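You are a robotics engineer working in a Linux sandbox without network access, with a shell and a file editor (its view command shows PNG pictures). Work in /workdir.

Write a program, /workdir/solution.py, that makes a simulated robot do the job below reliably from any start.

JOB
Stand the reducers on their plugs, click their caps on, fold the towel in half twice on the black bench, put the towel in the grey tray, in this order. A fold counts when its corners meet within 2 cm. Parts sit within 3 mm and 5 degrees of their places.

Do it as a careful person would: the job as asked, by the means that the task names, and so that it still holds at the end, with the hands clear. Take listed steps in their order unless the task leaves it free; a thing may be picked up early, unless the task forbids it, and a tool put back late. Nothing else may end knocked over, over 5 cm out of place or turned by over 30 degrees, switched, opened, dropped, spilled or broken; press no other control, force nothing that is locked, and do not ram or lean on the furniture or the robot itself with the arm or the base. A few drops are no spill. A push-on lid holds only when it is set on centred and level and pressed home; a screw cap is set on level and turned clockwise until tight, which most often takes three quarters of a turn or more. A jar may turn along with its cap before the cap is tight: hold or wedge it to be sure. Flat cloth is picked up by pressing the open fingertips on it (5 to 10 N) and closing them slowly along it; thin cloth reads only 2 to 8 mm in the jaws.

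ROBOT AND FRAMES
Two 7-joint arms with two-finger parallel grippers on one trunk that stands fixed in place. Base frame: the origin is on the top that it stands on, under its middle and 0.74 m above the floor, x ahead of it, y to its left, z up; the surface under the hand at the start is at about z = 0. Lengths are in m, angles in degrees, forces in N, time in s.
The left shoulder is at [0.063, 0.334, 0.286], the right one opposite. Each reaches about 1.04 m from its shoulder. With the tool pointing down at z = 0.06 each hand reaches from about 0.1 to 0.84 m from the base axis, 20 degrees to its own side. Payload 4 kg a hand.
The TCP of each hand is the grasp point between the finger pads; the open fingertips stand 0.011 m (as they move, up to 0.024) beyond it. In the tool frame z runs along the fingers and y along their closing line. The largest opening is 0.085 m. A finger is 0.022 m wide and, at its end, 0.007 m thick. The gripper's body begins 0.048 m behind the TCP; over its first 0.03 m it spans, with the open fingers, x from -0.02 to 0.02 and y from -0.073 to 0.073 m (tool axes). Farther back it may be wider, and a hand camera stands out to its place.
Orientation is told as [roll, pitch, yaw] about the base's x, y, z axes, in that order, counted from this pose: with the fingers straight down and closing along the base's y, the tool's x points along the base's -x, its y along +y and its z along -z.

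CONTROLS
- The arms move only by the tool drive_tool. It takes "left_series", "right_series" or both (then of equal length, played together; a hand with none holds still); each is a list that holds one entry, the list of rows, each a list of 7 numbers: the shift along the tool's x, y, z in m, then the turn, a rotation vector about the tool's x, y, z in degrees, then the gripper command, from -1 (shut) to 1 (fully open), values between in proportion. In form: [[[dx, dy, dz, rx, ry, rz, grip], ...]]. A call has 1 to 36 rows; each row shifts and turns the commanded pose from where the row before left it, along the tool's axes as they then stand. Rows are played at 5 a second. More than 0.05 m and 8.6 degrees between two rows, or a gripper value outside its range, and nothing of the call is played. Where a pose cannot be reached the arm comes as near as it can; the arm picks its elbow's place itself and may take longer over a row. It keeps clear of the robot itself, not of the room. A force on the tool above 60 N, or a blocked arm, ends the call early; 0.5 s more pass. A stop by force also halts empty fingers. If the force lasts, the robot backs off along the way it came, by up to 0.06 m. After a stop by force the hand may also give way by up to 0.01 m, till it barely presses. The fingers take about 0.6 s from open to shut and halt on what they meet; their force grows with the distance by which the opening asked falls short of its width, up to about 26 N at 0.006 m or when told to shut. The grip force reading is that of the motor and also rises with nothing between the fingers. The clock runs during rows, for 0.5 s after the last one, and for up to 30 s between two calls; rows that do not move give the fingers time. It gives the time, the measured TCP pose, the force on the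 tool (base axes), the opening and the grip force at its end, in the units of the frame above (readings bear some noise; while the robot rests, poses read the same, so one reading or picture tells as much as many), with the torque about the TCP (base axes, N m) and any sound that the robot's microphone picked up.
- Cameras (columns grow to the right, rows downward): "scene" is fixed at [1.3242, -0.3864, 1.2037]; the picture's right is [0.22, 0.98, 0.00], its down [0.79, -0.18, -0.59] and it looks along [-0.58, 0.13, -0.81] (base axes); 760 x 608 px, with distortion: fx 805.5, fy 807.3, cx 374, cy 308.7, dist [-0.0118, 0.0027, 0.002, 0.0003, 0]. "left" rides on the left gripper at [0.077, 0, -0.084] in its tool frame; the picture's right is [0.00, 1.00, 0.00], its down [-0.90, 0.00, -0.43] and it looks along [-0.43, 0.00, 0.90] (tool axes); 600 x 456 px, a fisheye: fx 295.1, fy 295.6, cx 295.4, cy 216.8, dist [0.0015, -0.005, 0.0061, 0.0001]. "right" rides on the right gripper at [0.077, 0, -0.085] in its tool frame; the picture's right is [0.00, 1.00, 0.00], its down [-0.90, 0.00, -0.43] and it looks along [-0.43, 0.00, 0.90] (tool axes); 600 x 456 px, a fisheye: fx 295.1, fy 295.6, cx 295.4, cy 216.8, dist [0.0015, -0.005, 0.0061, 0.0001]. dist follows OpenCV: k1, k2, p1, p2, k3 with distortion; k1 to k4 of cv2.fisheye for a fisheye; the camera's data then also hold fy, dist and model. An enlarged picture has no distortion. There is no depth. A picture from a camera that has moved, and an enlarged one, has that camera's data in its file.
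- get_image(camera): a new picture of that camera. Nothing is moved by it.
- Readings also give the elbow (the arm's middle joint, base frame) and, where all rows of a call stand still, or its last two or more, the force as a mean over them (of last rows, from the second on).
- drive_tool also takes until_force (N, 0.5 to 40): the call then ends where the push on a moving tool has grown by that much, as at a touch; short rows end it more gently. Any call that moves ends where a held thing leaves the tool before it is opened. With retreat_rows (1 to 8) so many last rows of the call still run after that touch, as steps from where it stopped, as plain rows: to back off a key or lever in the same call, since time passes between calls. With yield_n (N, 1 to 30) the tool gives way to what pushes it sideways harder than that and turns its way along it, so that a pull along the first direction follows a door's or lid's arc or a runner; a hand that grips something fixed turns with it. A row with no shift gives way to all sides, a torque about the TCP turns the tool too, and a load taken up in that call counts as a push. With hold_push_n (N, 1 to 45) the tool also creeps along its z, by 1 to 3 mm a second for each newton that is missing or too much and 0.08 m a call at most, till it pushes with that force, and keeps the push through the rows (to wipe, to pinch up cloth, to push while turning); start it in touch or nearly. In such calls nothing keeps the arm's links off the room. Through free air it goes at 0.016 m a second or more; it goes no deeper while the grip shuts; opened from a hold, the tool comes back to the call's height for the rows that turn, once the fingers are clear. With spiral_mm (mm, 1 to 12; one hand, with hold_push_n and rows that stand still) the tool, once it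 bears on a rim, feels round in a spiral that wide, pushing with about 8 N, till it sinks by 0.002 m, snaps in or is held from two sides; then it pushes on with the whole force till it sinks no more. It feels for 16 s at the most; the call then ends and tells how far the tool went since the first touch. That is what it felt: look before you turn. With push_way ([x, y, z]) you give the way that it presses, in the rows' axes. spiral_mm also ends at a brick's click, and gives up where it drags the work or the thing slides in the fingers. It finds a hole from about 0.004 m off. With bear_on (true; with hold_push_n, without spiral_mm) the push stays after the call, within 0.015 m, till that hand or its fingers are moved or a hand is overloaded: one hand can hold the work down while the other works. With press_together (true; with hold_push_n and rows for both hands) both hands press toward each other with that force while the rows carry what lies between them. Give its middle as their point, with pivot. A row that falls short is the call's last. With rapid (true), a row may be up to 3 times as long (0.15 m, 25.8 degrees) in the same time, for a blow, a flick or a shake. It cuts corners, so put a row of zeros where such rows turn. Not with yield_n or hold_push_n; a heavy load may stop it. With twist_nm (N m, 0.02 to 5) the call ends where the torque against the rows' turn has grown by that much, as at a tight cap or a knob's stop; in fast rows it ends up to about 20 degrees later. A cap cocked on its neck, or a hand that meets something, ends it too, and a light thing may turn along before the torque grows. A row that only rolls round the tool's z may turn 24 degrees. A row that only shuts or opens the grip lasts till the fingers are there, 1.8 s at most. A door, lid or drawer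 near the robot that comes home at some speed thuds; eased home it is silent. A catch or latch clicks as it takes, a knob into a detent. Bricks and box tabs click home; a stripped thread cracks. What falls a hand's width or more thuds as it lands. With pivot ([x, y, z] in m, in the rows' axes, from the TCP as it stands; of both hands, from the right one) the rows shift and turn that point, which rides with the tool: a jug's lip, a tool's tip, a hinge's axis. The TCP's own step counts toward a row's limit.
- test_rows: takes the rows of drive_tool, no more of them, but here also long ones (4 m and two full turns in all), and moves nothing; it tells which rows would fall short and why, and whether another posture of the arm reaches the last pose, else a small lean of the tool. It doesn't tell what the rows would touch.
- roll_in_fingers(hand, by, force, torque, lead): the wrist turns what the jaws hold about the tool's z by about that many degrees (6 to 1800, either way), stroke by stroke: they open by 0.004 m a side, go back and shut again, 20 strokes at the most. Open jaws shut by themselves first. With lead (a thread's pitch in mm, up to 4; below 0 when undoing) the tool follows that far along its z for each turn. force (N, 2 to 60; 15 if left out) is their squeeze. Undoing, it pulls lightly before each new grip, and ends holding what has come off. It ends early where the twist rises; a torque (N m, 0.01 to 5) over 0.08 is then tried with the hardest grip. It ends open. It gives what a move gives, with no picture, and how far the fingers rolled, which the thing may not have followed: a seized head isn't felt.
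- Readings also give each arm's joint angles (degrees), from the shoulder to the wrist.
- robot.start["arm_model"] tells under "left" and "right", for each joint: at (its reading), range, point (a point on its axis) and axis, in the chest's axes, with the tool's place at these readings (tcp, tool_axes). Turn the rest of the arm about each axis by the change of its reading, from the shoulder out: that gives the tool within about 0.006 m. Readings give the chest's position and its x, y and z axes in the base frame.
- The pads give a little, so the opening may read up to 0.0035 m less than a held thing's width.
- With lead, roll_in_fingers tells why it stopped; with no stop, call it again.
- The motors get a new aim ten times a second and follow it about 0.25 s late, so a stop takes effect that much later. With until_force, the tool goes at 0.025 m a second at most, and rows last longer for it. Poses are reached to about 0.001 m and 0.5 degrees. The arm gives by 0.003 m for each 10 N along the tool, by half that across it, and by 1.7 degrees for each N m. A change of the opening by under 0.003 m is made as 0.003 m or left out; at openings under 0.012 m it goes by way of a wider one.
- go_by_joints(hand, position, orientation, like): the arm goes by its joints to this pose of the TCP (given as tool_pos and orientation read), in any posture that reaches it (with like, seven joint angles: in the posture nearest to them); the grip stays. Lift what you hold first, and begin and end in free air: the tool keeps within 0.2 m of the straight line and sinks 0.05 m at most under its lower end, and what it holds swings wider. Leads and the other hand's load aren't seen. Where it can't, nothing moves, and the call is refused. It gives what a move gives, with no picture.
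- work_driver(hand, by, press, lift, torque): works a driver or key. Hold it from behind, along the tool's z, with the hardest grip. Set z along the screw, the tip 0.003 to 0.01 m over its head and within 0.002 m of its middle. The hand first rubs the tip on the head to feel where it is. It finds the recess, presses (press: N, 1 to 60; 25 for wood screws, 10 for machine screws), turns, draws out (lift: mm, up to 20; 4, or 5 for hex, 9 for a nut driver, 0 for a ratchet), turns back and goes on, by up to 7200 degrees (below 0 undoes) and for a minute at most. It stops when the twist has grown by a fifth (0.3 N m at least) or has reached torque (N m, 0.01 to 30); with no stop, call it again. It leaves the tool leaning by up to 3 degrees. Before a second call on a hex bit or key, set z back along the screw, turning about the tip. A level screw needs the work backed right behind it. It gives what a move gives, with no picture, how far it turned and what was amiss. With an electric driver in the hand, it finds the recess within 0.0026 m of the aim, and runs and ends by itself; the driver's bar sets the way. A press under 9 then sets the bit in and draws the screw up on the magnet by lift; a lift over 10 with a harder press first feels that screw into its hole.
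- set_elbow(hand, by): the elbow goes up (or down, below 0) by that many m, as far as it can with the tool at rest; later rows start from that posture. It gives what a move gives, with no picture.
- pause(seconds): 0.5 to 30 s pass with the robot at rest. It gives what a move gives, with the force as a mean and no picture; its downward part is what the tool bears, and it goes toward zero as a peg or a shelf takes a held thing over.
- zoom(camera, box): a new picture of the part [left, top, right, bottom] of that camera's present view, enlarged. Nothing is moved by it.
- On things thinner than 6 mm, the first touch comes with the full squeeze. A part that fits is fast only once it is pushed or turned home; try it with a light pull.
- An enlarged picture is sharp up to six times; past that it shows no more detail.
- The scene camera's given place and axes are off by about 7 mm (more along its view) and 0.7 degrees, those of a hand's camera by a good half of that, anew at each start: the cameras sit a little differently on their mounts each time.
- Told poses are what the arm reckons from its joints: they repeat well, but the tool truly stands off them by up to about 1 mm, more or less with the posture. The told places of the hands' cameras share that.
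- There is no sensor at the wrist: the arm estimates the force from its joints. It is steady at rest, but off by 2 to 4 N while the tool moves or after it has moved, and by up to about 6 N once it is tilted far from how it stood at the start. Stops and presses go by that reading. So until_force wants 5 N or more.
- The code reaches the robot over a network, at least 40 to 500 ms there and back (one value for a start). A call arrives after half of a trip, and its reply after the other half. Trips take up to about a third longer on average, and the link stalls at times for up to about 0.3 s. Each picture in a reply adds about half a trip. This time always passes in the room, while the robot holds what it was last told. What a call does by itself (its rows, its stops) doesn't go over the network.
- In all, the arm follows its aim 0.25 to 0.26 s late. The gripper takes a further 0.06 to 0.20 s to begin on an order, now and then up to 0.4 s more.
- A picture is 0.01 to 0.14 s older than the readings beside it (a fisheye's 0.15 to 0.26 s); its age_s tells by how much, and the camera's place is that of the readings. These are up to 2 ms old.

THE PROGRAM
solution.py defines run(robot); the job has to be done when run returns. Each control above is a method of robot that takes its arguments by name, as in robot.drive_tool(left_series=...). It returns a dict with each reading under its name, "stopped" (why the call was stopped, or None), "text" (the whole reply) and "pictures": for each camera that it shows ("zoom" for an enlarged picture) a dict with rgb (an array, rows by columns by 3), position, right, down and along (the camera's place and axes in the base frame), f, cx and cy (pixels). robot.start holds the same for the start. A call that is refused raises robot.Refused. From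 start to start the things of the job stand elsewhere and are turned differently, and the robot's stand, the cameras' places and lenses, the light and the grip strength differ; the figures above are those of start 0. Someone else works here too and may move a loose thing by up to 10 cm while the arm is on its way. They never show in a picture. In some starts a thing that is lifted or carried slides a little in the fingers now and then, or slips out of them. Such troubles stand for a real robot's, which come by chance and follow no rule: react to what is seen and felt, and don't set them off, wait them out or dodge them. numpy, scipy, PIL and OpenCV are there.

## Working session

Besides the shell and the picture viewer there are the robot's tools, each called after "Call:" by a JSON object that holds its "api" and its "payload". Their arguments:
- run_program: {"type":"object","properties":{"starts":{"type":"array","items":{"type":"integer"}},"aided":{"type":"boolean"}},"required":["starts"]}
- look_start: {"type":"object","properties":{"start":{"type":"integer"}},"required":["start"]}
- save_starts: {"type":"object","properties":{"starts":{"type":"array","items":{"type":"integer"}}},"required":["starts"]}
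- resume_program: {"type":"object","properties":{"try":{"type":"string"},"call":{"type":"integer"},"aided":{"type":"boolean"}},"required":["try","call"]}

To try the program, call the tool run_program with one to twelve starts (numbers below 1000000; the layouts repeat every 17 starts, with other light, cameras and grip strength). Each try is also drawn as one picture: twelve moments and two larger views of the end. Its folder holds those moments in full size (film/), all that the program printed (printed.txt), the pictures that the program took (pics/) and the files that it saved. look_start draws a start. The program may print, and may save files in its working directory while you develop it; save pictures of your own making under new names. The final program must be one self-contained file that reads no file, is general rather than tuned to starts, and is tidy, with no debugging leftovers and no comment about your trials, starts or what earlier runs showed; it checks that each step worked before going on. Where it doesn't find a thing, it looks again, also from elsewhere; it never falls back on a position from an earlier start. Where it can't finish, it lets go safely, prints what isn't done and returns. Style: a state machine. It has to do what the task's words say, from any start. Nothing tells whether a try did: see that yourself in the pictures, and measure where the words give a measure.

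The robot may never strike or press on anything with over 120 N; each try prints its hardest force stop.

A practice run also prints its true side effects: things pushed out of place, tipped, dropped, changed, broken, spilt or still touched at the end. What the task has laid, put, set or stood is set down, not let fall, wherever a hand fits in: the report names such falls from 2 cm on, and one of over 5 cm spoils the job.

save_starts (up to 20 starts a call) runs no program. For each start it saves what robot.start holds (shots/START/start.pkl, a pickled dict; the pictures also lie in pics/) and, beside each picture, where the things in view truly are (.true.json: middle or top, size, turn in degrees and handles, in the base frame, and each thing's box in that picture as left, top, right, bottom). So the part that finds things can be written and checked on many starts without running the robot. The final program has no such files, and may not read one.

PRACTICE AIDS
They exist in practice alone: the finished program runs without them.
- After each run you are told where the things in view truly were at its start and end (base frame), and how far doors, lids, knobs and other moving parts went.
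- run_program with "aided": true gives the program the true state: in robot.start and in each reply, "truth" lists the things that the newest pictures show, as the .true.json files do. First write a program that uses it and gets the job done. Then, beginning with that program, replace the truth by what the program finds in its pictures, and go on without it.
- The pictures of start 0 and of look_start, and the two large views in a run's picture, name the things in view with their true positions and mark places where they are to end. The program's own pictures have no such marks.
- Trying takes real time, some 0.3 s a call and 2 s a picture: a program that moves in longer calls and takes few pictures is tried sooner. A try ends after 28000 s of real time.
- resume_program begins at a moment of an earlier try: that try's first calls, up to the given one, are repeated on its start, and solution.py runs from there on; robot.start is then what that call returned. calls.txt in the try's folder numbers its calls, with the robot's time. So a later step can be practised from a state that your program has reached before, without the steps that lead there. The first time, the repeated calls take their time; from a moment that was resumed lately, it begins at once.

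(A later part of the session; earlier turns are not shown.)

Call:
{"api": "run_program", "payload": {"starts": [102,103,104,105,106,107,108,109,110,111,112,113], "aided": true}}

```text
start 102: the program ran to its end; ended at 1569 s after 852 calls; force stops 0; side effects: none; picture: runs/082_start102/film.png
truly, at the start (base frame, m): large reducer middle [0.805, -0.401, 0.023], turned -83.0 degrees; large reducer middle [0.718, -0.228, 0.023], turned -55.0 degrees; large reducer middle [0.387, -0.254, 0.023], turned -158.0 degrees; small reducer middle [0.684, -0.306, 0.02], turned 96.0 degrees; small reducer middle [0.812, -0.285, 0.02], turned -21.0 degrees; small reducer middle [0.52, 0.029, 0.02], turned -91.0 degrees; red dust cap middle [0.512, -0.146, 0.006], turned -63.0 degrees; red dust cap middle [0.616, -0.102, 0.006], turned 61.0 degrees; red dust cap middle [0.555, -0.222, 0.006], turned 106.0 degrees; yellow dust cap middle [0.495, -0.305, 0.006], turned 42.0 degrees; yellow dust cap middle [0.421, 0.016, 0.006], turned 32.0 degrees; yellow dust cap middle [0.446, 0.079, 0.006], turned 170.0 degrees; towel middle [0.345, -0.087, 0.021], its own corners [[0.435, -0.16, 0.01], [0.35, -0.189, 0.001], [0.306, -0.098, 0.023], [0.37, 0.016, 0.001]], 27% lying open; black bench top [0.341, -0.225, 0.0], turned 135.0 degrees; towel tray top [0.153, 0.121, 0.004], turned 139.0 degrees; fittings leaflet middle [0.32, -0.529, 0.133], turned 127.0 degrees
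truly, at the end (base frame, m): large reducer middle [0.647, -0.485, 0.035], turned -92.0 degrees; large reducer middle [0.54, -0.379, 0.035], turned -62.0 degrees; large reducer middle [0.594, -0.432, 0.035], turned -153.0 degrees; small reducer middle [0.592, -0.328, 0.032], turned 93.0 degrees; small reducer middle [0.697, -0.435, 0.032], turned -19.0 degrees; small reducer middle [0.645, -0.382, 0.032], turned -97.0 degrees; red dust cap middle [0.594, -0.432, 0.054], turned -66.0 degrees; red dust cap middle [0.647, -0.485, 0.054], turned 61.0 degrees; red dust cap middle [0.54, -0.379, 0.054], turned 125.0 degrees; yellow dust cap middle [0.592, -0.328, 0.049], turned 91.0 degrees; yellow dust cap middle [0.645, -0.382, 0.049], turned 5.0 degrees; yellow dust cap middle [0.697, -0.435, 0.049], turned 167.0 degrees; towel middle [0.148, 0.134, 0.009], its own corners [[0.262, 0.162, 0.013], [0.26, 0.164, 0.01], [0.261, 0.171, 0.005], [0.244, 0.157, 0.019]], 26% lying open; black bench top [0.341, -0.225, 0.0], turned 135.0 degrees; towel tray top [0.153, 0.121, 0.004], turned 139.0 degrees; fittings leaflet middle [0.32, -0.529, 0.133], turned 127.0 degrees

start 103: the program crashed; ended at 612 s after 430 calls; force stops 0; side effects: none; picture: runs/082_start103/film.png
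truly, at the start (base frame, m): large reducer middle [0.919, -0.383, 0.023], turned 167.0 degrees; large reducer middle [0.763, -0.408, 0.023], turned -86.0 degrees; large reducer middle [0.711, -0.279, 0.023], turned 152.0 degrees; small reducer middle [0.845, -0.304, 0.02], turned -171.0 degrees; small reducer middle [0.821, -0.53, 0.02], turned 50.0 degrees; small reducer middle [0.766, -0.215, 0.02], turned -1.0 degrees; red dust cap middle [0.618, -0.243, 0.006], turned 142.0 degrees; red dust cap middle [0.638, -0.123, 0.006], turned -48.0 degrees; red dust cap middle [0.502, -0.314, 0.006], turned -46.0 degrees; yellow dust cap middle [0.463, -0.251, 0.006], turned -55.0 degrees; yellow dust cap middle [0.492, -0.057, 0.006], turned 88.0 degrees; yellow dust cap middle [0.571, -0.158, 0.006], turned 57.0 degrees; towel middle [0.381, -0.154, 0.027], its own corners [[0.456, -0.217, 0.001], [0.369, -0.261, 0.001], [0.374, -0.218, 0.033], [0.412, -0.032, 0.001]], 22% lying open; black bench top [0.376, -0.26, 0.0], turned 135.0 degrees; towel tray top [0.229, 0.1, 0.004], turned 139.0 degrees; fittings leaflet middle [0.471, -0.613, 0.133], turned 149.0 degrees
truly, at the end (base frame, m): large reducer middle [0.682, -0.521, 0.035], turned 123.0 degrees; large reducer middle [0.629, -0.468, 0.035], turned -86.0 degrees; large reducer middle [0.575, -0.415, 0.035], turned 167.0 degrees; small reducer middle [0.68, -0.416, 0.032], turned -166.0 degrees; small reducer middle [0.733, -0.469, 0.032], turned 75.0 degrees; small reducer middle [0.627, -0.363, 0.032], turned 1.0 degrees; red dust cap middle [0.629, -0.468, 0.054], turned 143.0 degrees; red dust cap middle [0.682, -0.521, 0.055], turned -48.0 degrees; red dust cap middle [0.575, -0.415, 0.054], turned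 -18.0 degrees; yellow dust cap middle [0.733, -0.469, 0.049], turned -10.0 degrees; yellow dust cap middle [0.68, -0.416, 0.049], turned 86.0 degrees; yellow dust cap middle [0.627, -0.363, 0.049], turned 58.0 degrees; towel middle [0.407, -0.186, 0.001], its own corners [[0.285, -0.392, 0.011], [0.172, -0.132, 0.001], [0.53, 0.025, 0.004], [0.642, -0.245, 0.001]], 100% lying open; black bench top [0.376, -0.26, 0.0], turned 135.0 degrees; towel tray top [0.229, 0.1, 0.004], turned 139.0 degrees; grey tray middle [0.229, 0.1, 0.013], turned 139.0 degrees
Traceback (most recent call last):
  File "solution.py", line 2320, in run
    Job(robot).run()
    ~~~~~~~~~~~~~~^^
  File "solution.py", line 2131, in run
    state = getattr(self, state)()
  File "solution.py", line 2302, in fold
    self.folder.fold()
    ~~~~~~~~~~~~~~~~^^
  File "solution.py", line 2057, in fold
    self.take(shared, poses)
    ~~~~~~~~~^^^^^^^^^^^^^^^
  File "solution.py", line 1843, in take
    cloth.hover(pinches, poses)
    ~~~~~~~~~~~^^^^^^^^^^^^^^^^
  File "solution.py", line 1672, in hover
    self.room.travel(hand, shifted(poses[hand], [0, 0, 0.07]), 0.13, pinches[hand].opening)
    ~~~~~~~~~~~~~~~~^^^^^^^^^^^^^^^^^^^^^^^^^^^^^^^^^^^^^^^^^^^^^^^^^^^^^^^^^^^^^^^^^^^^^^^
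  File "solution.py", line 1078, in travel
    self.ease(stuck)
    ~~~~~~~~~^^^^^^^
  File "solution.py", line 1085, in ease
    steps = shifted(np.tile(body.pose(hand), (18, 1)), 0.04 * grid([-1, 0, 1], [-1, 0, 1], [0, 0.6]).reshape(-1, 3))
  File "solution.py", line 95, in shifted
    pose[..., :len(by)] += by
ValueError: operands could not be broadcast together with shapes (18,6) (18,3) (18,6)

start 104: the program crashed; ended at 814 s after 480 calls; force stops 0; side effects: glass cloth is still touched; picture: runs/082_start104/film.png
truly, at the start (base frame, m): large reducer middle [0.432, -0.819, 0.023], turned 161.0 degrees; large reducer middle [0.419, -0.666, 0.023], turned 109.0 degrees; large reducer middle [0.509, -0.626, 0.023], turned 140.0 degrees; small reducer middle [0.516, -0.716, 0.02], turned 73.0 degrees; small reducer middle [0.28, -0.871, 0.02], turned 113.0 degrees; small reducer middle [0.468, -0.353, 0.02], turned 176.0 degrees; red dust cap middle [0.412, -0.549, 0.006], turned 81.0 degrees; red dust cap middle [0.482, -0.451, 0.006], turned -28.0 degrees; red dust cap middle [0.259, -0.486, 0.006], turned -171.0 degrees; yellow dust cap middle [0.464, -0.183, 0.006], turned -160.0 degrees; yellow dust cap middle [0.523, -0.52, 0.006], turned -168.0 degrees; yellow dust cap middle [0.325, -0.4, 0.006], turned -142.0 degrees; towel middle [0.225, -0.264, 0.02], its own corners [[0.233, -0.366, 0.004], [0.154, -0.35, 0.001], [0.197, -0.264, 0.032], [0.272, -0.164, 0.001]], 25% lying open; black bench top [0.182, -0.35, 0.0], turned 90.0 degrees; towel tray top [0.298, 0.062, 0.004], turned 116.0 degrees; grey tray middle [0.298, 0.062, 0.013], turned 116.0 degrees
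truly, at the end (base frame, m): large reducer middle [0.215, -0.599, 0.035], turned 161.0 degrees; large reducer middle [0.215, -0.675, 0.035], turned 79.0 degrees; large reducer middle [0.215, -0.751, 0.035], turned 143.0 degrees; small reducer middle [0.286, -0.676, 0.032], turned 72.0 degrees; small reducer middle [0.287, -0.599, 0.032], turned 116.0 degrees; small reducer middle [0.287, -0.75, 0.032], turned 170.0 degrees; red dust cap middle [0.215, -0.599, 0.054], turned 82.0 degrees; red dust cap middle [0.215, -0.675, 0.054], turned -33.0 degrees; red dust cap middle [0.215, -0.751, 0.054], turned -168.0 degrees; yellow dust cap middle [0.286, -0.676, 0.049], turned -177.0 degrees; yellow dust cap middle [0.287, -0.599, 0.049], turned -165.0 degrees; yellow dust cap middle [0.287, -0.75, 0.049], turned -146.0 degrees; towel middle [0.34, -0.302, 0.008], its own corners [[0.443, -0.092, 0.004], [0.193, -0.204, 0.001], [0.377, -0.529, 0.001], [0.286, -0.396, 0.001]], 58% lying open; towel tray top [0.298, 0.062, 0.004], turned 116.0 degrees; grey tray middle [0.298, 0.062, 0.013], turned 116.0 degrees
Traceback (most recent call last):
  File "solution.py", line 2320, in run
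    Job(robot).run()
    ~~~~~~~~~~~~~~^^
  File "solution.py", line 2131, in run
    state = getattr(self, state)()
  File "solution.py", line 2311, in put_down
    self.folder.put_down()
    ~~~~~~~~~~~~~~~~~~~~^^
  File "solution.py", line 1880, in put_down
    room.ease(keeper)
    ~~~~~~~~~^^^^^^^^
  File "solution.py", line 1085, in ease
    steps = shifted(np.tile(body.pose(hand), (18, 1)), 0.04 * grid([-1, 0, 1], [-1, 0, 1], [0, 0.6]).reshape(-1, 3))
  File "solution.py", line 95, in shifted
    pose[..., :len(by)] += by
ValueError: operands could not be broadcast together with shapes (18,6) (18,3) (18,6)

start 105: the program crashed; ended at 692 s after 429 calls; force stops 0; side effects: glass cloth is still touched; picture: runs/082_start105/film.png
truly, at the start (base frame, m): large reducer middle [0.396, -0.897, 0.023], turned -111.0 degrees; large reducer middle [0.382, -0.7, 0.023], turned 53.0 degrees; large reducer middle [0.381, -0.6, 0.023], turned -117.0 degrees; small reducer middle [0.383, -0.493, 0.02], turned -81.0 degrees; small reducer middle [0.458, -0.688, 0.02], turned 83.0 degrees; small reducer middle [0.459, -0.462, 0.02], turned -87.0 degrees; red dust cap middle [0.474, -0.544, 0.006], turned 6.0 degrees; red dust cap middle [0.381, -0.794, 0.006], turned -37.0 degrees; red dust cap middle [0.186, -0.447, 0.006], turned -90.0 degrees; yellow dust cap middle [0.525, -0.701, 0.006], turned 49.0 degrees; yellow dust cap middle [0.435, -0.294, 0.006], turned 99.0 degrees; yellow dust cap middle [0.31, -0.49, 0.006], turned -26.0 degrees; towel middle [0.259, -0.266, 0.024], its own corners [[0.273, -0.362, 0.005], [0.185, -0.32, 0.001], [0.225, -0.287, 0.043], [0.323, -0.18, 0.001]], 23% lying open; black bench top [0.182,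 -0.35, 0.0], turned 90.0 degrees; towel tray top [0.271, 0.064, 0.004], turned 82.0 degrees; fittings leaflet middle [-0.006, -0.629, 0.133], turned 73.0 degrees
truly, at the end (base frame, m): large reducer middle [0.215, -0.75, 0.035], turned -114.0 degrees; large reducer middle [0.215, -0.675, 0.035], turned 14.0 degrees; large reducer middle [0.214, -0.601, 0.035], turned -123.0 degrees; small reducer middle [0.287, -0.675, 0.032], turned -104.0 degrees; small reducer middle [0.286, -0.601, 0.032], turned 82.0 degrees; small reducer middle [0.287, -0.75, 0.032], turned -84.0 degrees; red dust cap middle [0.215, -0.675, 0.054], turned 6.0 degrees; red dust cap middle [0.214, -0.601, 0.054], turned -33.0 degrees; red dust cap middle [0.215, -0.75, 0.054], turned -103.0 degrees; yellow dust cap middle [0.286, -0.601, 0.049], turned 52.0 degrees; yellow dust cap middle [0.287, -0.675, 0.05], turned 96.0 degrees; yellow dust cap middle [0.287, -0.75, 0.049], turned -64.0 degrees; towel middle [0.389, -0.195, 0.069], its own corners [[0.243, -0.333, 0.047], [0.396, -0.263, 0.003], [0.443, -0.121, 0.266], [0.478, -0.052, 0.008]], 31% lying open; black bench top [0.182, -0.35, 0.0], turned 90.0 degrees; towel tray top [0.271, 0.064, 0.004], turned 82.0 degrees; grey tray middle [0.271, 0.064, 0.013], turned 82.0 degrees
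Traceback (most recent call last):
  File "solution.py", line 2320, in run
    Job(robot).run()
    ~~~~~~~~~~~~~~^^
  File "solution.py", line 2131, in run
    state = getattr(self, state)()
  File "solution.py", line 2311, in put_down
    self.folder.put_down()
    ~~~~~~~~~~~~~~~~~~~~^^
  File "solution.py", line 1880, in put_down
    room.ease(keeper)
    ~~~~~~~~~^^^^^^^^
  File "solution.py", line 1085, in ease
    steps = shifted(np.tile(body.pose(hand), (18, 1)), 0.04 * grid([-1, 0, 1], [-1, 0, 1], [0, 0.6]).reshape(-1, 3))
  File "solution.py", line 95, in shifted
    pose[..., :len(by)] += by
ValueError: operands could not be broadcast together with shapes (18,6) (18,3) (18,6)

start 106: the program crashed; ended at 824 s after 529 calls; force stops 0; side effects: glass cloth is still touched; picture: runs/082_start106/film.png
truly, at the start (base frame, m): large reducer middle [0.485, -0.706, 0.023], turned -88.0 degrees; large reducer middle [0.343, -0.394, 0.023], turned -88.0 degrees; large reducer middle [0.355, -0.932, 0.023], turned -69.0 degrees; small reducer middle [0.378, -0.805, 0.02], turned 57.0 degrees; small reducer middle [0.465, -0.437, 0.02], turned -177.0 degrees; small reducer middle [0.471, -0.811, 0.02], turned -19.0 degrees; red dust cap middle [0.451, -0.515, 0.006], turned 131.0 degrees; red dust cap middle [0.48, -0.602, 0.006], turned 121.0 degrees; red dust cap middle [0.22, -0.42, 0.006], turned 87.0 degrees; yellow dust cap middle [0.37, -0.468, 0.006], turned 38.0 degrees; yellow dust cap middle [0.382, -0.279, 0.006], turned -146.0 degrees; yellow dust cap middle [0.454, -0.372, 0.006], turned -59.0 degrees; towel middle [0.26, -0.267, 0.023], its own corners [[0.268, -0.365, 0.008], [0.174, -0.339, 0.001], [0.266,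 -0.29, 0.039], [0.34, -0.172, 0.004]], 23% lying open; black bench top [0.182, -0.35, 0.0], turned 90.0 degrees; towel tray top [0.295, 0.031, 0.004], turned 99.0 degrees; grey tray middle [0.295, 0.031, 0.013], turned 99.0 degrees
truly, at the end (base frame, m): large reducer middle [0.213, -0.6, 0.035], turned -92.0 degrees; large reducer middle [0.215, -0.751, 0.035], turned -100.0 degrees; large reducer middle [0.214, -0.675, 0.035], turned -71.0 degrees; small reducer middle [0.286, -0.6, 0.032], turned 55.0 degrees; small reducer middle [0.287, -0.75, 0.032], turned -172.0 degrees; small reducer middle [0.286, -0.675, 0.032], turned -18.0 degrees; red dust cap middle [0.214, -0.675, 0.054], turned 128.0 degrees; red dust cap middle [0.213, -0.6, 0.054], turned 123.0 degrees; red dust cap middle [0.215, -0.751, 0.054], turned 75.0 degrees; yellow dust cap middle [0.286, -0.6, 0.049], turned 34.0 degrees; yellow dust cap middle [0.287, -0.75, 0.049], turned -150.0 degrees; yellow dust cap middle [0.286, -0.675, 0.049], turned -66.0 degrees; towel middle [0.412, -0.325, 0.005], its own corners [[0.483, -0.094, 0.019], [0.323, -0.273, 0.001], [0.469, -0.537, 0.018], [0.28, -0.394, 0.001]], 56% lying open; black bench top [0.182, -0.35, 0.0], turned 90.0 degrees; towel tray top [0.295, 0.031, 0.004], turned 99.0 degrees; grey tray middle [0.295, 0.031, 0.013], turned 99.0 degrees
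Traceback (most recent call last):
  File "solution.py", line 2320, in run
    Job(robot).run()
    ~~~~~~~~~~~~~~^^
  File "solution.py", line 2131, in run
    state = getattr(self, state)()
  File "solution.py", line 2285, in lay_by_neighbour
    plan = self.folder.take_neighbour(self.holder)
  File "solution.py", line 1976, in take_neighbour
    self.take({hand: Pinch.at_tip(tip)}, {hand: pose})
    ~~~~~~~~~^^^^^^^^^^^^^^^^^^^^^^^^^^^^^^^^^^^^^^^^^
  File "solution.py", line 1843, in take
    cloth.hover(pinches, poses)
    ~~~~~~~~~~~^^^^^^^^^^^^^^^^
  File "solution.py", line 1672, in hover
    self.room.travel(hand, shifted(poses[hand], [0, 0, 0.07]), 0.13, pinches[hand].opening)
    ~~~~~~~~~~~~~~~~^^^^^^^^^^^^^^^^^^^^^^^^^^^^^^^^^^^^^^^^^^^^^^^^^^^^^^^^^^^^^^^^^^^^^^^
  File "solution.py", line 1078, in travel
    self.ease(stuck)
    ~~~~~~~~~^^^^^^^
  File "solution.py", line 1085, in ease
    steps = shifted(np.tile(body.pose(hand), (18, 1)), 0.04 * grid([-1, 0, 1], [-1, 0, 1], [0, 0.6]).reshape(-1, 3))
  File "solution.py", line 95, in shifted
    pose[..., :len(by)] += by
ValueError: operands could not be broadcast together with shapes (18,6) (18,3) (18,6)

start 107: the program crashed; ended at 463 s after 310 calls; force stops 0; side effects: glass cloth is still touched; picture: runs/082_start107/film.png
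truly, at the start (base frame, m): large reducer middle [0.759, -0.291, 0.023], turned 171.0 degrees; large reducer middle [0.892, -0.407, 0.023], turned -35.0 degrees; large reducer middle [0.658, -0.248, 0.023], turned -140.0 degrees; small reducer middle [0.649, -0.346, 0.02], turned -59.0 degrees; small reducer middle [0.53, -0.133, 0.02], turned 175.0 degrees; small reducer middle [0.674, -0.159, 0.02], turned 57.0 degrees; red dust cap middle [0.756, -0.438, 0.006], turned 154.0 degrees; red dust cap middle [0.435, -0.384, 0.006], turned -51.0 degrees; red dust cap middle [0.486, -0.289, 0.006], turned 137.0 degrees; yellow dust cap middle [0.703, -0.383, 0.006], turned -42.0 degrees; yellow dust cap middle [0.326, -0.28, 0.006], turned 29.0 degrees; yellow dust cap middle [0.424, -0.06, 0.006], turned -86.0 degrees; towel middle [0.314, -0.123, 0.021], its own corners [[0.387, -0.198, 0.008], [0.296, -0.216, 0.001], [0.27, -0.134, 0.039], [0.33, -0.026, 0.002]], 27% lying open; black bench top [0.305, -0.26, 0.0], turned 135.0 degrees; towel tray top [0.177, 0.146, 0.004], turned 131.0 degrees; fittings leaflet middle [0.383, -0.584, 0.133], turned 131.0 degrees
truly, at the end (base frame, m): large reducer middle [0.559, -0.467, 0.035], turned 168.0 degrees; large reducer middle [0.611, -0.521, 0.035], turned -78.0 degrees; large reducer middle [0.505, -0.414, 0.035], turned -173.0 degrees; small reducer middle [0.556, -0.364, 0.032], turned -63.0 degrees; small reducer middle [0.661, -0.469, 0.032], turned 178.0 degrees; small reducer middle [0.609, -0.416, 0.032], turned 54.0 degrees; red dust cap middle [0.611, -0.521, 0.054], turned 159.0 degrees; red dust cap middle [0.559, -0.467, 0.054], turned -37.0 degrees; red dust cap middle [0.505, -0.414, 0.054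], turned 159.0 degrees; yellow dust cap middle [0.556, -0.364, 0.049], turned -65.0 degrees; yellow dust cap middle [0.661, -0.469, 0.049], turned 4.0 degrees; yellow dust cap middle [0.609, -0.416, 0.049], turned -87.0 degrees; towel middle [0.187, -0.081, 0.098], its own corners [[0.241, -0.129, 0.006], [0.346, -0.045, 0.004], [0.134, -0.052, 0.066], [0.157, -0.106, 0.257]], 19% lying open; black bench top [0.305, -0.26, 0.0], turned 135.0 degrees; towel tray top [0.177, 0.146, 0.004], turned 131.0 degrees; fittings leaflet middle [0.383, -0.584, 0.133], turned 131.0 degrees
Traceback (most recent call last):
  File "solution.py", line 2320, in run
    Job(robot).run()
    ~~~~~~~~~~~~~~^^
  File "solution.py", line 2131, in run
    state = getattr(self, state)()
  File "solution.py", line 2311, in put_down
    self.folder.put_down()
    ~~~~~~~~~~~~~~~~~~~~^^
  File "solution.py", line 1880, in put_down
    room.ease(keeper)
    ~~~~~~~~~^^^^^^^^
  File "solution.py", line 1085, in ease
    steps = shifted(np.tile(body.pose(hand), (18, 1)), 0.04 * grid([-1, 0, 1], [-1, 0, 1], [0, 0.6]).reshape(-1, 3))
  File "solution.py", line 95, in shifted
    pose[..., :len(by)] += by
ValueError: operands could not be broadcast together with shapes (18,6) (18,3) (18,6)

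start 108: the program ran to its end; ended at 723 s after 481 calls; force stops 0; side effects: none; picture: runs/082_start108/film.png
truly, at the start (base frame, m): large reducer middle [0.386, -0.745, 0.023], turned 88.0 degrees; large reducer middle [0.415, -0.62, 0.023], turned 85.0 degrees; large reducer middle [0.482, -0.485, 0.023], turned 172.0 degrees; small reducer middle [0.438, -0.855, 0.02], turned 174.0 degrees; small reducer middle [0.402, -0.513, 0.02], turned -157.0 degrees; small reducer middle [0.497, -0.842, 0.02], turned -88.0 degrees; red dust cap middle [0.338, -0.411, 0.006], turned 155.0 degrees; red dust cap middle [0.206, -0.477, 0.006], turned 11.0 degrees; red dust cap middle [0.307, -0.492, 0.006], turned 89.0 degrees; yellow dust cap middle [0.504, -0.712, 0.006], turned -13.0 degrees; yellow dust cap middle [0.423, -0.163, 0.006], turned -25.0 degrees; yellow dust cap middle [0.497, -0.613, 0.006], turned 9.0 degrees; towel middle [0.283, -0.255, 0.021], its own corners [[0.295, -0.37, 0.01], [0.214, -0.331, 0.001], [0.247, -0.236, 0.023], [0.373, -0.2, 0.001]], 27% lying open; black bench top [0.182, -0.35, 0.0], turned 90.0 degrees; towel tray top [0.299, 0.037, 0.004], turned 105.0 degrees; grey tray middle [0.299, 0.037, 0.013], turned 105.0 degrees
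truly, at the end (base frame, m): large reducer middle [0.215, -0.6, 0.035], turned 87.0 degrees; large reducer middle [0.215, -0.676, 0.035], turned 74.0 degrees; large reducer middle [0.214, -0.751, 0.035], turned 130.0 degrees; small reducer middle [0.287, -0.675, 0.032], turned 134.0 degrees; small reducer middle [0.286, -0.6, 0.032], turned -156.0 degrees; small reducer middle [0.287, -0.75, 0.032], turned -86.0 degrees; red dust cap middle [0.215, -0.676, 0.054], turned 150.0 degrees; red dust cap middle [0.214, -0.751, 0.054], turned 1.0 degrees; red dust cap middle [0.215, -0.6, 0.054], turned 107.0 degrees; yellow dust cap middle [0.287, -0.675, 0.049], turned -14.0 degrees; yellow dust cap middle [0.287, -0.75, 0.049], turned -51.0 degrees; yellow dust cap middle [0.286, -0.6, 0.049], turned 6.0 degrees; towel middle [0.294, 0.05, 0.009], its own corners [[0.4, -0.003, 0.012], [0.394, -0.004, 0.006], [0.399, 0.001, 0.005], [0.387, 0.006, 0.011]], 26% lying open; black bench top [0.182, -0.35, 0.0], turned 90.0 degrees; towel tray top [0.299, 0.037, 0.004], turned 105.0 degrees

start 109: the program crashed; ended at 715 s after 429 calls; force stops 0; side effects: glass cloth is still touched; picture: runs/082_start109/film.png
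truly, at the start (base frame, m): large reducer middle [0.459, -0.72, 0.023], turned -1.0 degrees; large reducer middle [0.303, -0.852, 0.023], turned 126.0 degrees; large reducer middle [0.361, -0.566, 0.023], turned -92.0 degrees; small reducer middle [0.415, -0.811, 0.02], turned 56.0 degrees; small reducer middle [0.225, -0.416, 0.02], turned 88.0 degrees; small reducer middle [0.505, -0.497, 0.02], turned 102.0 degrees; red dust cap middle [0.455, -0.595, 0.006], turned 20.0 degrees; red dust cap middle [0.283, -0.513, 0.006], turned 141.0 degrees; red dust cap middle [0.472, -0.419, 0.006], turned 92.0 degrees; yellow dust cap middle [0.405, -0.388, 0.006], turned -104.0 degrees; yellow dust cap middle [0.444, -0.314, 0.006], turned -135.0 degrees; yellow dust cap middle [0.334, -0.413, 0.006], turned 122.0 degrees; towel middle [0.306, -0.268, 0.022], its own corners [[0.329, -0.367, 0.008], [0.241, -0.337, 0.001], [0.268, -0.276, 0.035], [0.402, -0.186, 0.001]], 24% lying open; black bench top [0.182, -0.35, 0.0], turned 90.0 degrees; towel tray top [0.239, 0.032, 0.004], turned 67.0 degrees; grey tray middle [0.239, 0.032, 0.013], turned 67.0 degrees
truly, at the end (base frame, m): large reducer middle [0.214, -0.675, 0.035], turned -1.0 degrees; large reducer middle [0.214, -0.601, 0.035], turned 123.0 degrees; large reducer middle [0.214, -0.751, 0.035], turned -94.0 degrees; small reducer middle [0.287, -0.6, 0.032], turned 60.0 degrees; small reducer middle [0.287, -0.75, 0.032], turned 83.0 degrees; small reducer middle [0.287, -0.675, 0.032], turned 103.0 degrees; red dust cap middle [0.214, -0.601, 0.054], turned 16.0 degrees; red dust cap middle [0.214, -0.751, 0.054], turned 170.0 degrees; red dust cap middle [0.214, -0.675, 0.054], turned 91.0 degrees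; yellow dust cap middle [0.287, -0.6, 0.049], turned -109.0 degrees; yellow dust cap middle [0.287, -0.675, 0.049], turned -135.0 degrees; yellow dust cap middle [0.287, -0.75, 0.049], turned 130.0 degrees; towel middle [0.352, -0.347, 0.007], its own corners [[0.387, -0.528, 0.011], [0.217, -0.427, 0.001], [0.421, -0.153, 0.018], [0.263, -0.225, 0.004]], 53% lying open; towel tray top [0.239, 0.032, 0.004], turned 67.0 degrees; grey tray middle [0.239, 0.032, 0.013], turned 67.0 degrees; fittings leaflet middle [0.022, -0.674, 0.133], turned 73.0 degrees
Traceback (most recent call last):
  File "solution.py", line 2320, in run
    Job(robot).run()
    ~~~~~~~~~~~~~~^^
  File "solution.py", line 2131, in run
    state = getattr(self, state)()
  File "solution.py", line 2311, in put_down
    self.folder.put_down()
    ~~~~~~~~~~~~~~~~~~~~^^
  File "solution.py", line 1880, in put_down
    room.ease(keeper)
    ~~~~~~~~~^^^^^^^^
  File "solution.py", line 1085, in ease
    steps = shifted(np.tile(body.pose(hand), (18, 1)), 0.04 * grid([-1, 0, 1], [-1, 0, 1], [0, 0.6]).reshape(-1, 3))
  File "solution.py", line 95, in shifted
    pose[..., :len(by)] += by
ValueError: operands could not be broadcast together with shapes (18,6) (18,3) (18,6)

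start 110: the program crashed; ended at 1160 s after 656 calls; force stops 0; side effects: none; picture: runs/082_start110/film.png
truly, at the start (base frame, m): large reducer middle [0.777, -0.325, 0.023], turned 152.0 degrees; large reducer middle [0.894, -0.355, 0.023], turned 1.0 degrees; large reducer middle [0.616, -0.139, 0.023], turned 145.0 degrees; small reducer middle [0.837, -0.441, 0.02], turned -128.0 degrees; small reducer middle [0.613, -0.259, 0.02], turned -155.0 degrees; small reducer middle [0.743, -0.168, 0.02], turned -143.0 degrees; red dust cap middle [0.387, -0.297, 0.006], turned 34.0 degrees; red dust cap middle [0.497, -0.084, 0.006], turned 119.0 degrees; red dust cap middle [0.538, -0.306, 0.006], turned 106.0 degrees; yellow dust cap middle [0.807, -0.238, 0.006], turned -112.0 degrees; yellow dust cap middle [0.48, 0.073, 0.006], turned -41.0 degrees; yellow dust cap middle [0.453, -0.003, 0.006], turned 164.0 degrees; towel middle [0.38, -0.122, 0.021], its own corners [[0.47, -0.195, 0.01], [0.385, -0.224, 0.001], [0.341, -0.134, 0.023], [0.405, -0.019, 0.001]], 27% lying open; black bench top [0.376, -0.26, 0.0], turned 135.0 degrees; towel tray top [0.195, 0.14, 0.004], turned 163.0 degrees; fittings leaflet middle [0.4, -0.555, 0.133], turned 129.0 degrees
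truly, at the end (base frame, m): large reducer middle [0.629, -0.467, 0.035], turned 137.0 degrees; large reducer middle [0.682, -0.521, 0.035], turned -29.0 degrees; large reducer middle [0.576, -0.414, 0.035], turned 145.0 degrees; small reducer middle [0.733, -0.47, 0.032], turned -116.0 degrees; small reducer middle [0.626, -0.363, 0.032], turned -150.0 degrees; small reducer middle [0.679, -0.416, 0.032], turned -139.0 degrees; red dust cap middle [0.682, -0.521, 0.054], turned -6.0 degrees; red dust cap middle [0.629, -0.467, 0.054], turned 91.0 degrees; red dust cap middle [0.576, -0.414, 0.054], turned 124.0 degrees; yellow dust cap middle [0.733, -0.47, 0.049], turned -111.0 degrees; yellow dust cap middle [0.679, -0.416, 0.049], turned -41.0 degrees; yellow dust cap middle [0.626, -0.363, 0.049], turned 143.0 degrees; towel middle [0.456, -0.107, 0.001], its own corners [[0.43, -0.349, 0.004], [0.221, -0.146, 0.001], [0.475, 0.1, 0.001], [0.69, -0.06, 0.014]], 99% lying open; black bench top [0.376, -0.26, 0.0], turned 135.0 degrees; towel tray top [0.195, 0.14, 0.004], turned 163.0 degrees; grey tray middle [0.195, 0.14, 0.013], turned 163.0 degrees
Traceback (most recent call last):
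  File "solution.py", line 2320, in run
    Job(robot).run()
    ~~~~~~~~~~~~~~^^
  File "solution.py", line 2131, in run
    state = getattr(self, state)()
  File "solution.py", line 2302, in fold
    self.folder.fold()
    ~~~~~~~~~~~~~~~~^^
  File "solution.py", line 2057, in fold
    self.take(shared, poses)
    ~~~~~~~~~^^^^^^^^^^^^^^^
  File "solution.py", line 1843, in take
    cloth.hover(pinches, poses)
    ~~~~~~~~~~~^^^^^^^^^^^^^^^^
  File "solution.py", line 1672, in hover
    self.room.travel(hand, shifted(poses[hand], [0, 0, 0.07]), 0.13, pinches[hand].opening)
    ~~~~~~~~~~~~~~~~^^^^^^^^^^^^^^^^^^^^^^^^^^^^^^^^^^^^^^^^^^^^^^^^^^^^^^^^^^^^^^^^^^^^^^^
  File "solution.py", line 1078, in travel
    self.ease(stuck)
    ~~~~~~~~~^^^^^^^
  File "solution.py", line 1085, in ease
    steps = shifted(np.tile(body.pose(hand), (18, 1)), 0.04 * grid([-1, 0, 1], [-1, 0, 1], [0, 0.6]).reshape(-1, 3))
  File "solution.py", line 95, in shifted
    pose[..., :len(by)] += by
ValueError: operands could not be broadcast together with shapes (18,6) (18,3) (18,6)

start 111: the program ran to its end; ended at 863 s after 530 calls; force stops 0; side effects: none; picture: runs/082_start111/film.png
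truly, at the start (base frame, m): large reducer middle [0.53, -0.609, 0.023], turned -95.0 degrees; large reducer middle [0.415, -0.693, 0.023], turned -45.0 degrees; large reducer middle [0.389, -0.52, 0.023], turned -172.0 degrees; small reducer middle [0.404, -0.6, 0.02], turned -39.0 degrees; small reducer middle [0.384, -0.806, 0.02], turned -73.0 degrees; small reducer middle [0.451, -0.317, 0.02], turned -92.0 degrees; red dust cap middle [0.419, -0.197, 0.006], turned -65.0 degrees; red dust cap middle [0.461, -0.799, 0.006], turned 67.0 degrees; red dust cap middle [0.23, -0.438, 0.006], turned -131.0 degrees; yellow dust cap middle [0.408, -0.434, 0.006], turned -147.0 degrees; yellow dust cap middle [0.308, -0.486, 0.006], turned -8.0 degrees; yellow dust cap middle [0.39, -0.346, 0.006], turned -103.0 degrees; towel middle [0.261, -0.285, 0.022], its own corners [[0.268, -0.388, 0.006], [0.189, -0.345, 0.001], [0.216, -0.27, 0.03], [0.358, -0.211, 0.001]], 28% lying open; black bench top [0.182, -0.35, 0.0], turned 90.0 degrees; towel tray top [0.29, 0.07, 0.004], turned 60.0 degrees; grey tray middle [0.29, 0.07, 0.013], turned 60.0 degrees
truly, at the end (base frame, m): large reducer middle [0.215, -0.751, 0.035], turned -97.0 degrees; large reducer middle [0.214, -0.599, 0.035], turned -40.0 degrees; large reducer middle [0.215, -0.675, 0.035], turned -171.0 degrees; small reducer middle [0.287, -0.6, 0.032], turned -36.0 degrees; small reducer middle [0.286, -0.676, 0.032], turned -82.0 degrees; small reducer middle [0.287, -0.75, 0.032], turned -134.0 degrees; red dust cap middle [0.215, -0.675, 0.054], turned -122.0 degrees; red dust cap middle [0.214, -0.599, 0.055], turned 62.0 degrees; red dust cap middle [0.215, -0.751, 0.054], turned -131.0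 degrees; yellow dust cap middle [0.287, -0.6, 0.049], turned -150.0 degrees; yellow dust cap middle [0.287, -0.75, 0.049], turned -1.0 degrees; yellow dust cap middle [0.286, -0.676, 0.049], turned -106.0 degrees; towel middle [0.302, 0.077, 0.008], its own corners [[0.352, -0.027, 0.008], [0.349, -0.026, 0.012], [0.351, -0.025, 0.024], [0.359, -0.023, 0.007]], 26% lying open; black bench top [0.182, -0.35, 0.0], turned 90.0 degrees; towel tray top [0.29, 0.07, 0.004], turned 60.0 degrees

start 112: the program crashed; ended at 931 s after 621 calls; force stops 0; side effects: glass cloth is still touched; picture: runs/082_start112/film.png
truly, at the start (base frame, m): large reducer middle [0.869, -0.485, 0.023], turned 72.0 degrees; large reducer middle [0.707, -0.298, 0.023], turned -44.0 degrees; large reducer middle [0.504, 0.052, 0.023], turned -84.0 degrees; small reducer middle [0.784, -0.361, 0.02], turned -91.0 degrees; small reducer middle [0.712, -0.183, 0.02], turned -93.0 degrees; small reducer middle [0.656, -0.231, 0.02], turned -85.0 degrees; red dust cap middle [0.647, -0.115, 0.006], turned -52.0 degrees; red dust cap middle [0.452, -0.299, 0.006], turned -14.0 degrees; red dust cap middle [0.531, -0.198, 0.006], turned 13.0 degrees; yellow dust cap middle [0.565, -0.009, 0.006], turned -47.0 degrees; yellow dust cap middle [0.585, -0.148, 0.006], turned -150.0 degrees; yellow dust cap middle [0.5, -0.048, 0.006], turned 44.0 degrees; towel middle [0.371, -0.172, 0.022], its own corners [[0.442, -0.242, 0.001], [0.353, -0.258, 0.001], [0.329, -0.217, 0.019], [0.363, -0.066, 0.001]], 25% lying open; black bench top [0.376, -0.26, 0.0], turned 135.0 degrees; towel tray top [0.208, 0.125, 0.004], turned 130.0 degrees; fittings leaflet middle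 [0.355, -0.563, 0.133], turned 130.0 degrees
truly, at the end (base frame, m): large reducer middle [0.682, -0.521, 0.035], turned 51.0 degrees; large reducer middle [0.576, -0.415, 0.035], turned -41.0 degrees; large reducer middle [0.629, -0.468, 0.035], turned -101.0 degrees; small reducer middle [0.733, -0.47, 0.032], turned -86.0 degrees; small reducer middle [0.68, -0.417, 0.032], turned -91.0 degrees; small reducer middle [0.626, -0.364, 0.032], turned -83.0 degrees; red dust cap middle [0.682, -0.521, 0.054], turned -58.0 degrees; red dust cap middle [0.629, -0.468, 0.054], turned 12.0 degrees; red dust cap middle [0.576, -0.415, 0.054], turned -5.0 degrees; yellow dust cap middle [0.733, -0.47, 0.049], turned -47.0 degrees; yellow dust cap middle [0.626, -0.364, 0.049], turned -150.0 degrees; yellow dust cap middle [0.68, -0.417, 0.049], turned 40.0 degrees; towel middle [0.426, 0.044, 0.111], its own corners [[0.506, 0.0, 0.071], [0.402, 0.047, 0.309], [0.349, -0.05, 0.002], [0.505, 0.031, 0.001]], 22% lying open; black bench top [0.376, -0.26, 0.0], turned 135.0 degrees; grey tray middle [0.208, 0.125, 0.013], turned 130.0 degrees
Traceback (most recent call last):
  File "solution.py", line 2320, in run
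    Job(robot).run()
    ~~~~~~~~~~~~~~^^
  File "solution.py", line 2131, in run
    state = getattr(self, state)()
  File "solution.py", line 2311, in put_down
    self.folder.put_down()
    ~~~~~~~~~~~~~~~~~~~~^^
  File "solution.py", line 1880, in put_down
    room.ease(keeper)
    ~~~~~~~~~^^^^^^^^
  File "solution.py", line 1085, in ease
    steps = shifted(np.tile(body.pose(hand), (18, 1)), 0.04 * grid([-1, 0, 1], [-1, 0, 1], [0, 0.6]).reshape(-1, 3))
  File "solution.py", line 95, in shifted
    pose[..., :len(by)] += by
ValueError: operands could not be broadcast together with shapes (18,6) (18,3) (18,6)

start 113: the program ran to its end; ended at 1476 s after 904 calls; force stops 0; side effects: none; picture: runs/082_start113/film.png
truly, at the start (base frame, m): large reducer middle [0.718, -0.266, 0.023], turned -178.0 degrees; large reducer middle [0.658, -0.332, 0.023], turned 124.0 degrees; large reducer middle [0.396, -0.272, 0.023], turned 32.0 degrees; small reducer middle [0.737, -0.41, 0.02], turned -36.0 degrees; small reducer middle [0.765, -0.474, 0.02], turned -149.0 degrees; small reducer middle [0.603, -0.24, 0.02], turned 108.0 degrees; red dust cap middle [0.475, -0.116, 0.006], turned -170.0 degrees; red dust cap middle [0.558, -0.182, 0.006], turned -144.0 degrees; red dust cap middle [0.467, -0.222, 0.006], turned 101.0 degrees; yellow dust cap middle [0.665, -0.175, 0.006], turned 113.0 degrees; yellow dust cap middle [0.471, -0.02, 0.006], turned -111.0 degrees; yellow dust cap middle [0.571, -0.087, 0.006], turned 61.0 degrees; towel middle [0.303, -0.138, 0.022], its own corners [[0.373, -0.204, 0.001], [0.292, -0.221, 0.001], [0.263, -0.143, 0.025], [0.309, -0.012, 0.001]], 26% lying open; black bench top [0.305, -0.26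, 0.0], turned 135.0 degrees; towel tray top [0.151, 0.117, 0.004], turned 134.0 degrees; fittings leaflet middle [0.408, -0.551, 0.133], turned 130.0 degrees
truly, at the end (base frame, m): large reducer middle [0.558, -0.468, 0.035], turned -177.0 degrees; large reducer middle [0.505, -0.415, 0.035], turned 113.0 degrees; large reducer middle [0.611, -0.521, 0.035], turned 25.0 degrees; small reducer middle [0.609, -0.417, 0.032], turned 7.0 degrees; small reducer middle [0.662, -0.469, 0.032], turned -136.0 degrees; small reducer middle [0.556, -0.364, 0.032], turned 148.0 degrees; red dust cap middle [0.611, -0.521, 0.054], turned -172.0 degrees; red dust cap middle [0.558, -0.468, 0.054], turned -168.0 degrees; red dust cap middle [0.505, -0.415, 0.054], turned 97.0 degrees; yellow dust cap middle [0.556, -0.364, 0.049], turned 110.0 degrees; yellow dust cap middle [0.662, -0.469, 0.049], turned -115.0 degrees; yellow dust cap middle [0.609, -0.417, 0.049], turned 57.0 degrees; towel middle [0.401, -0.053, 0.006], its own corners [[0.364, -0.09, 0.002], [0.589, -0.152, 0.001], [0.239, -0.161, 0.008], [0.28, 0.074, 0.045]], 59% lying open; black bench top [0.305, -0.26, 0.0], turned 135.0 degrees; towel tray top [0.151, 0.117, 0.004], turned 134.0 degrees; fittings leaflet middle [0.408, -0.551, 0.133], turned 130.0 degrees
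```

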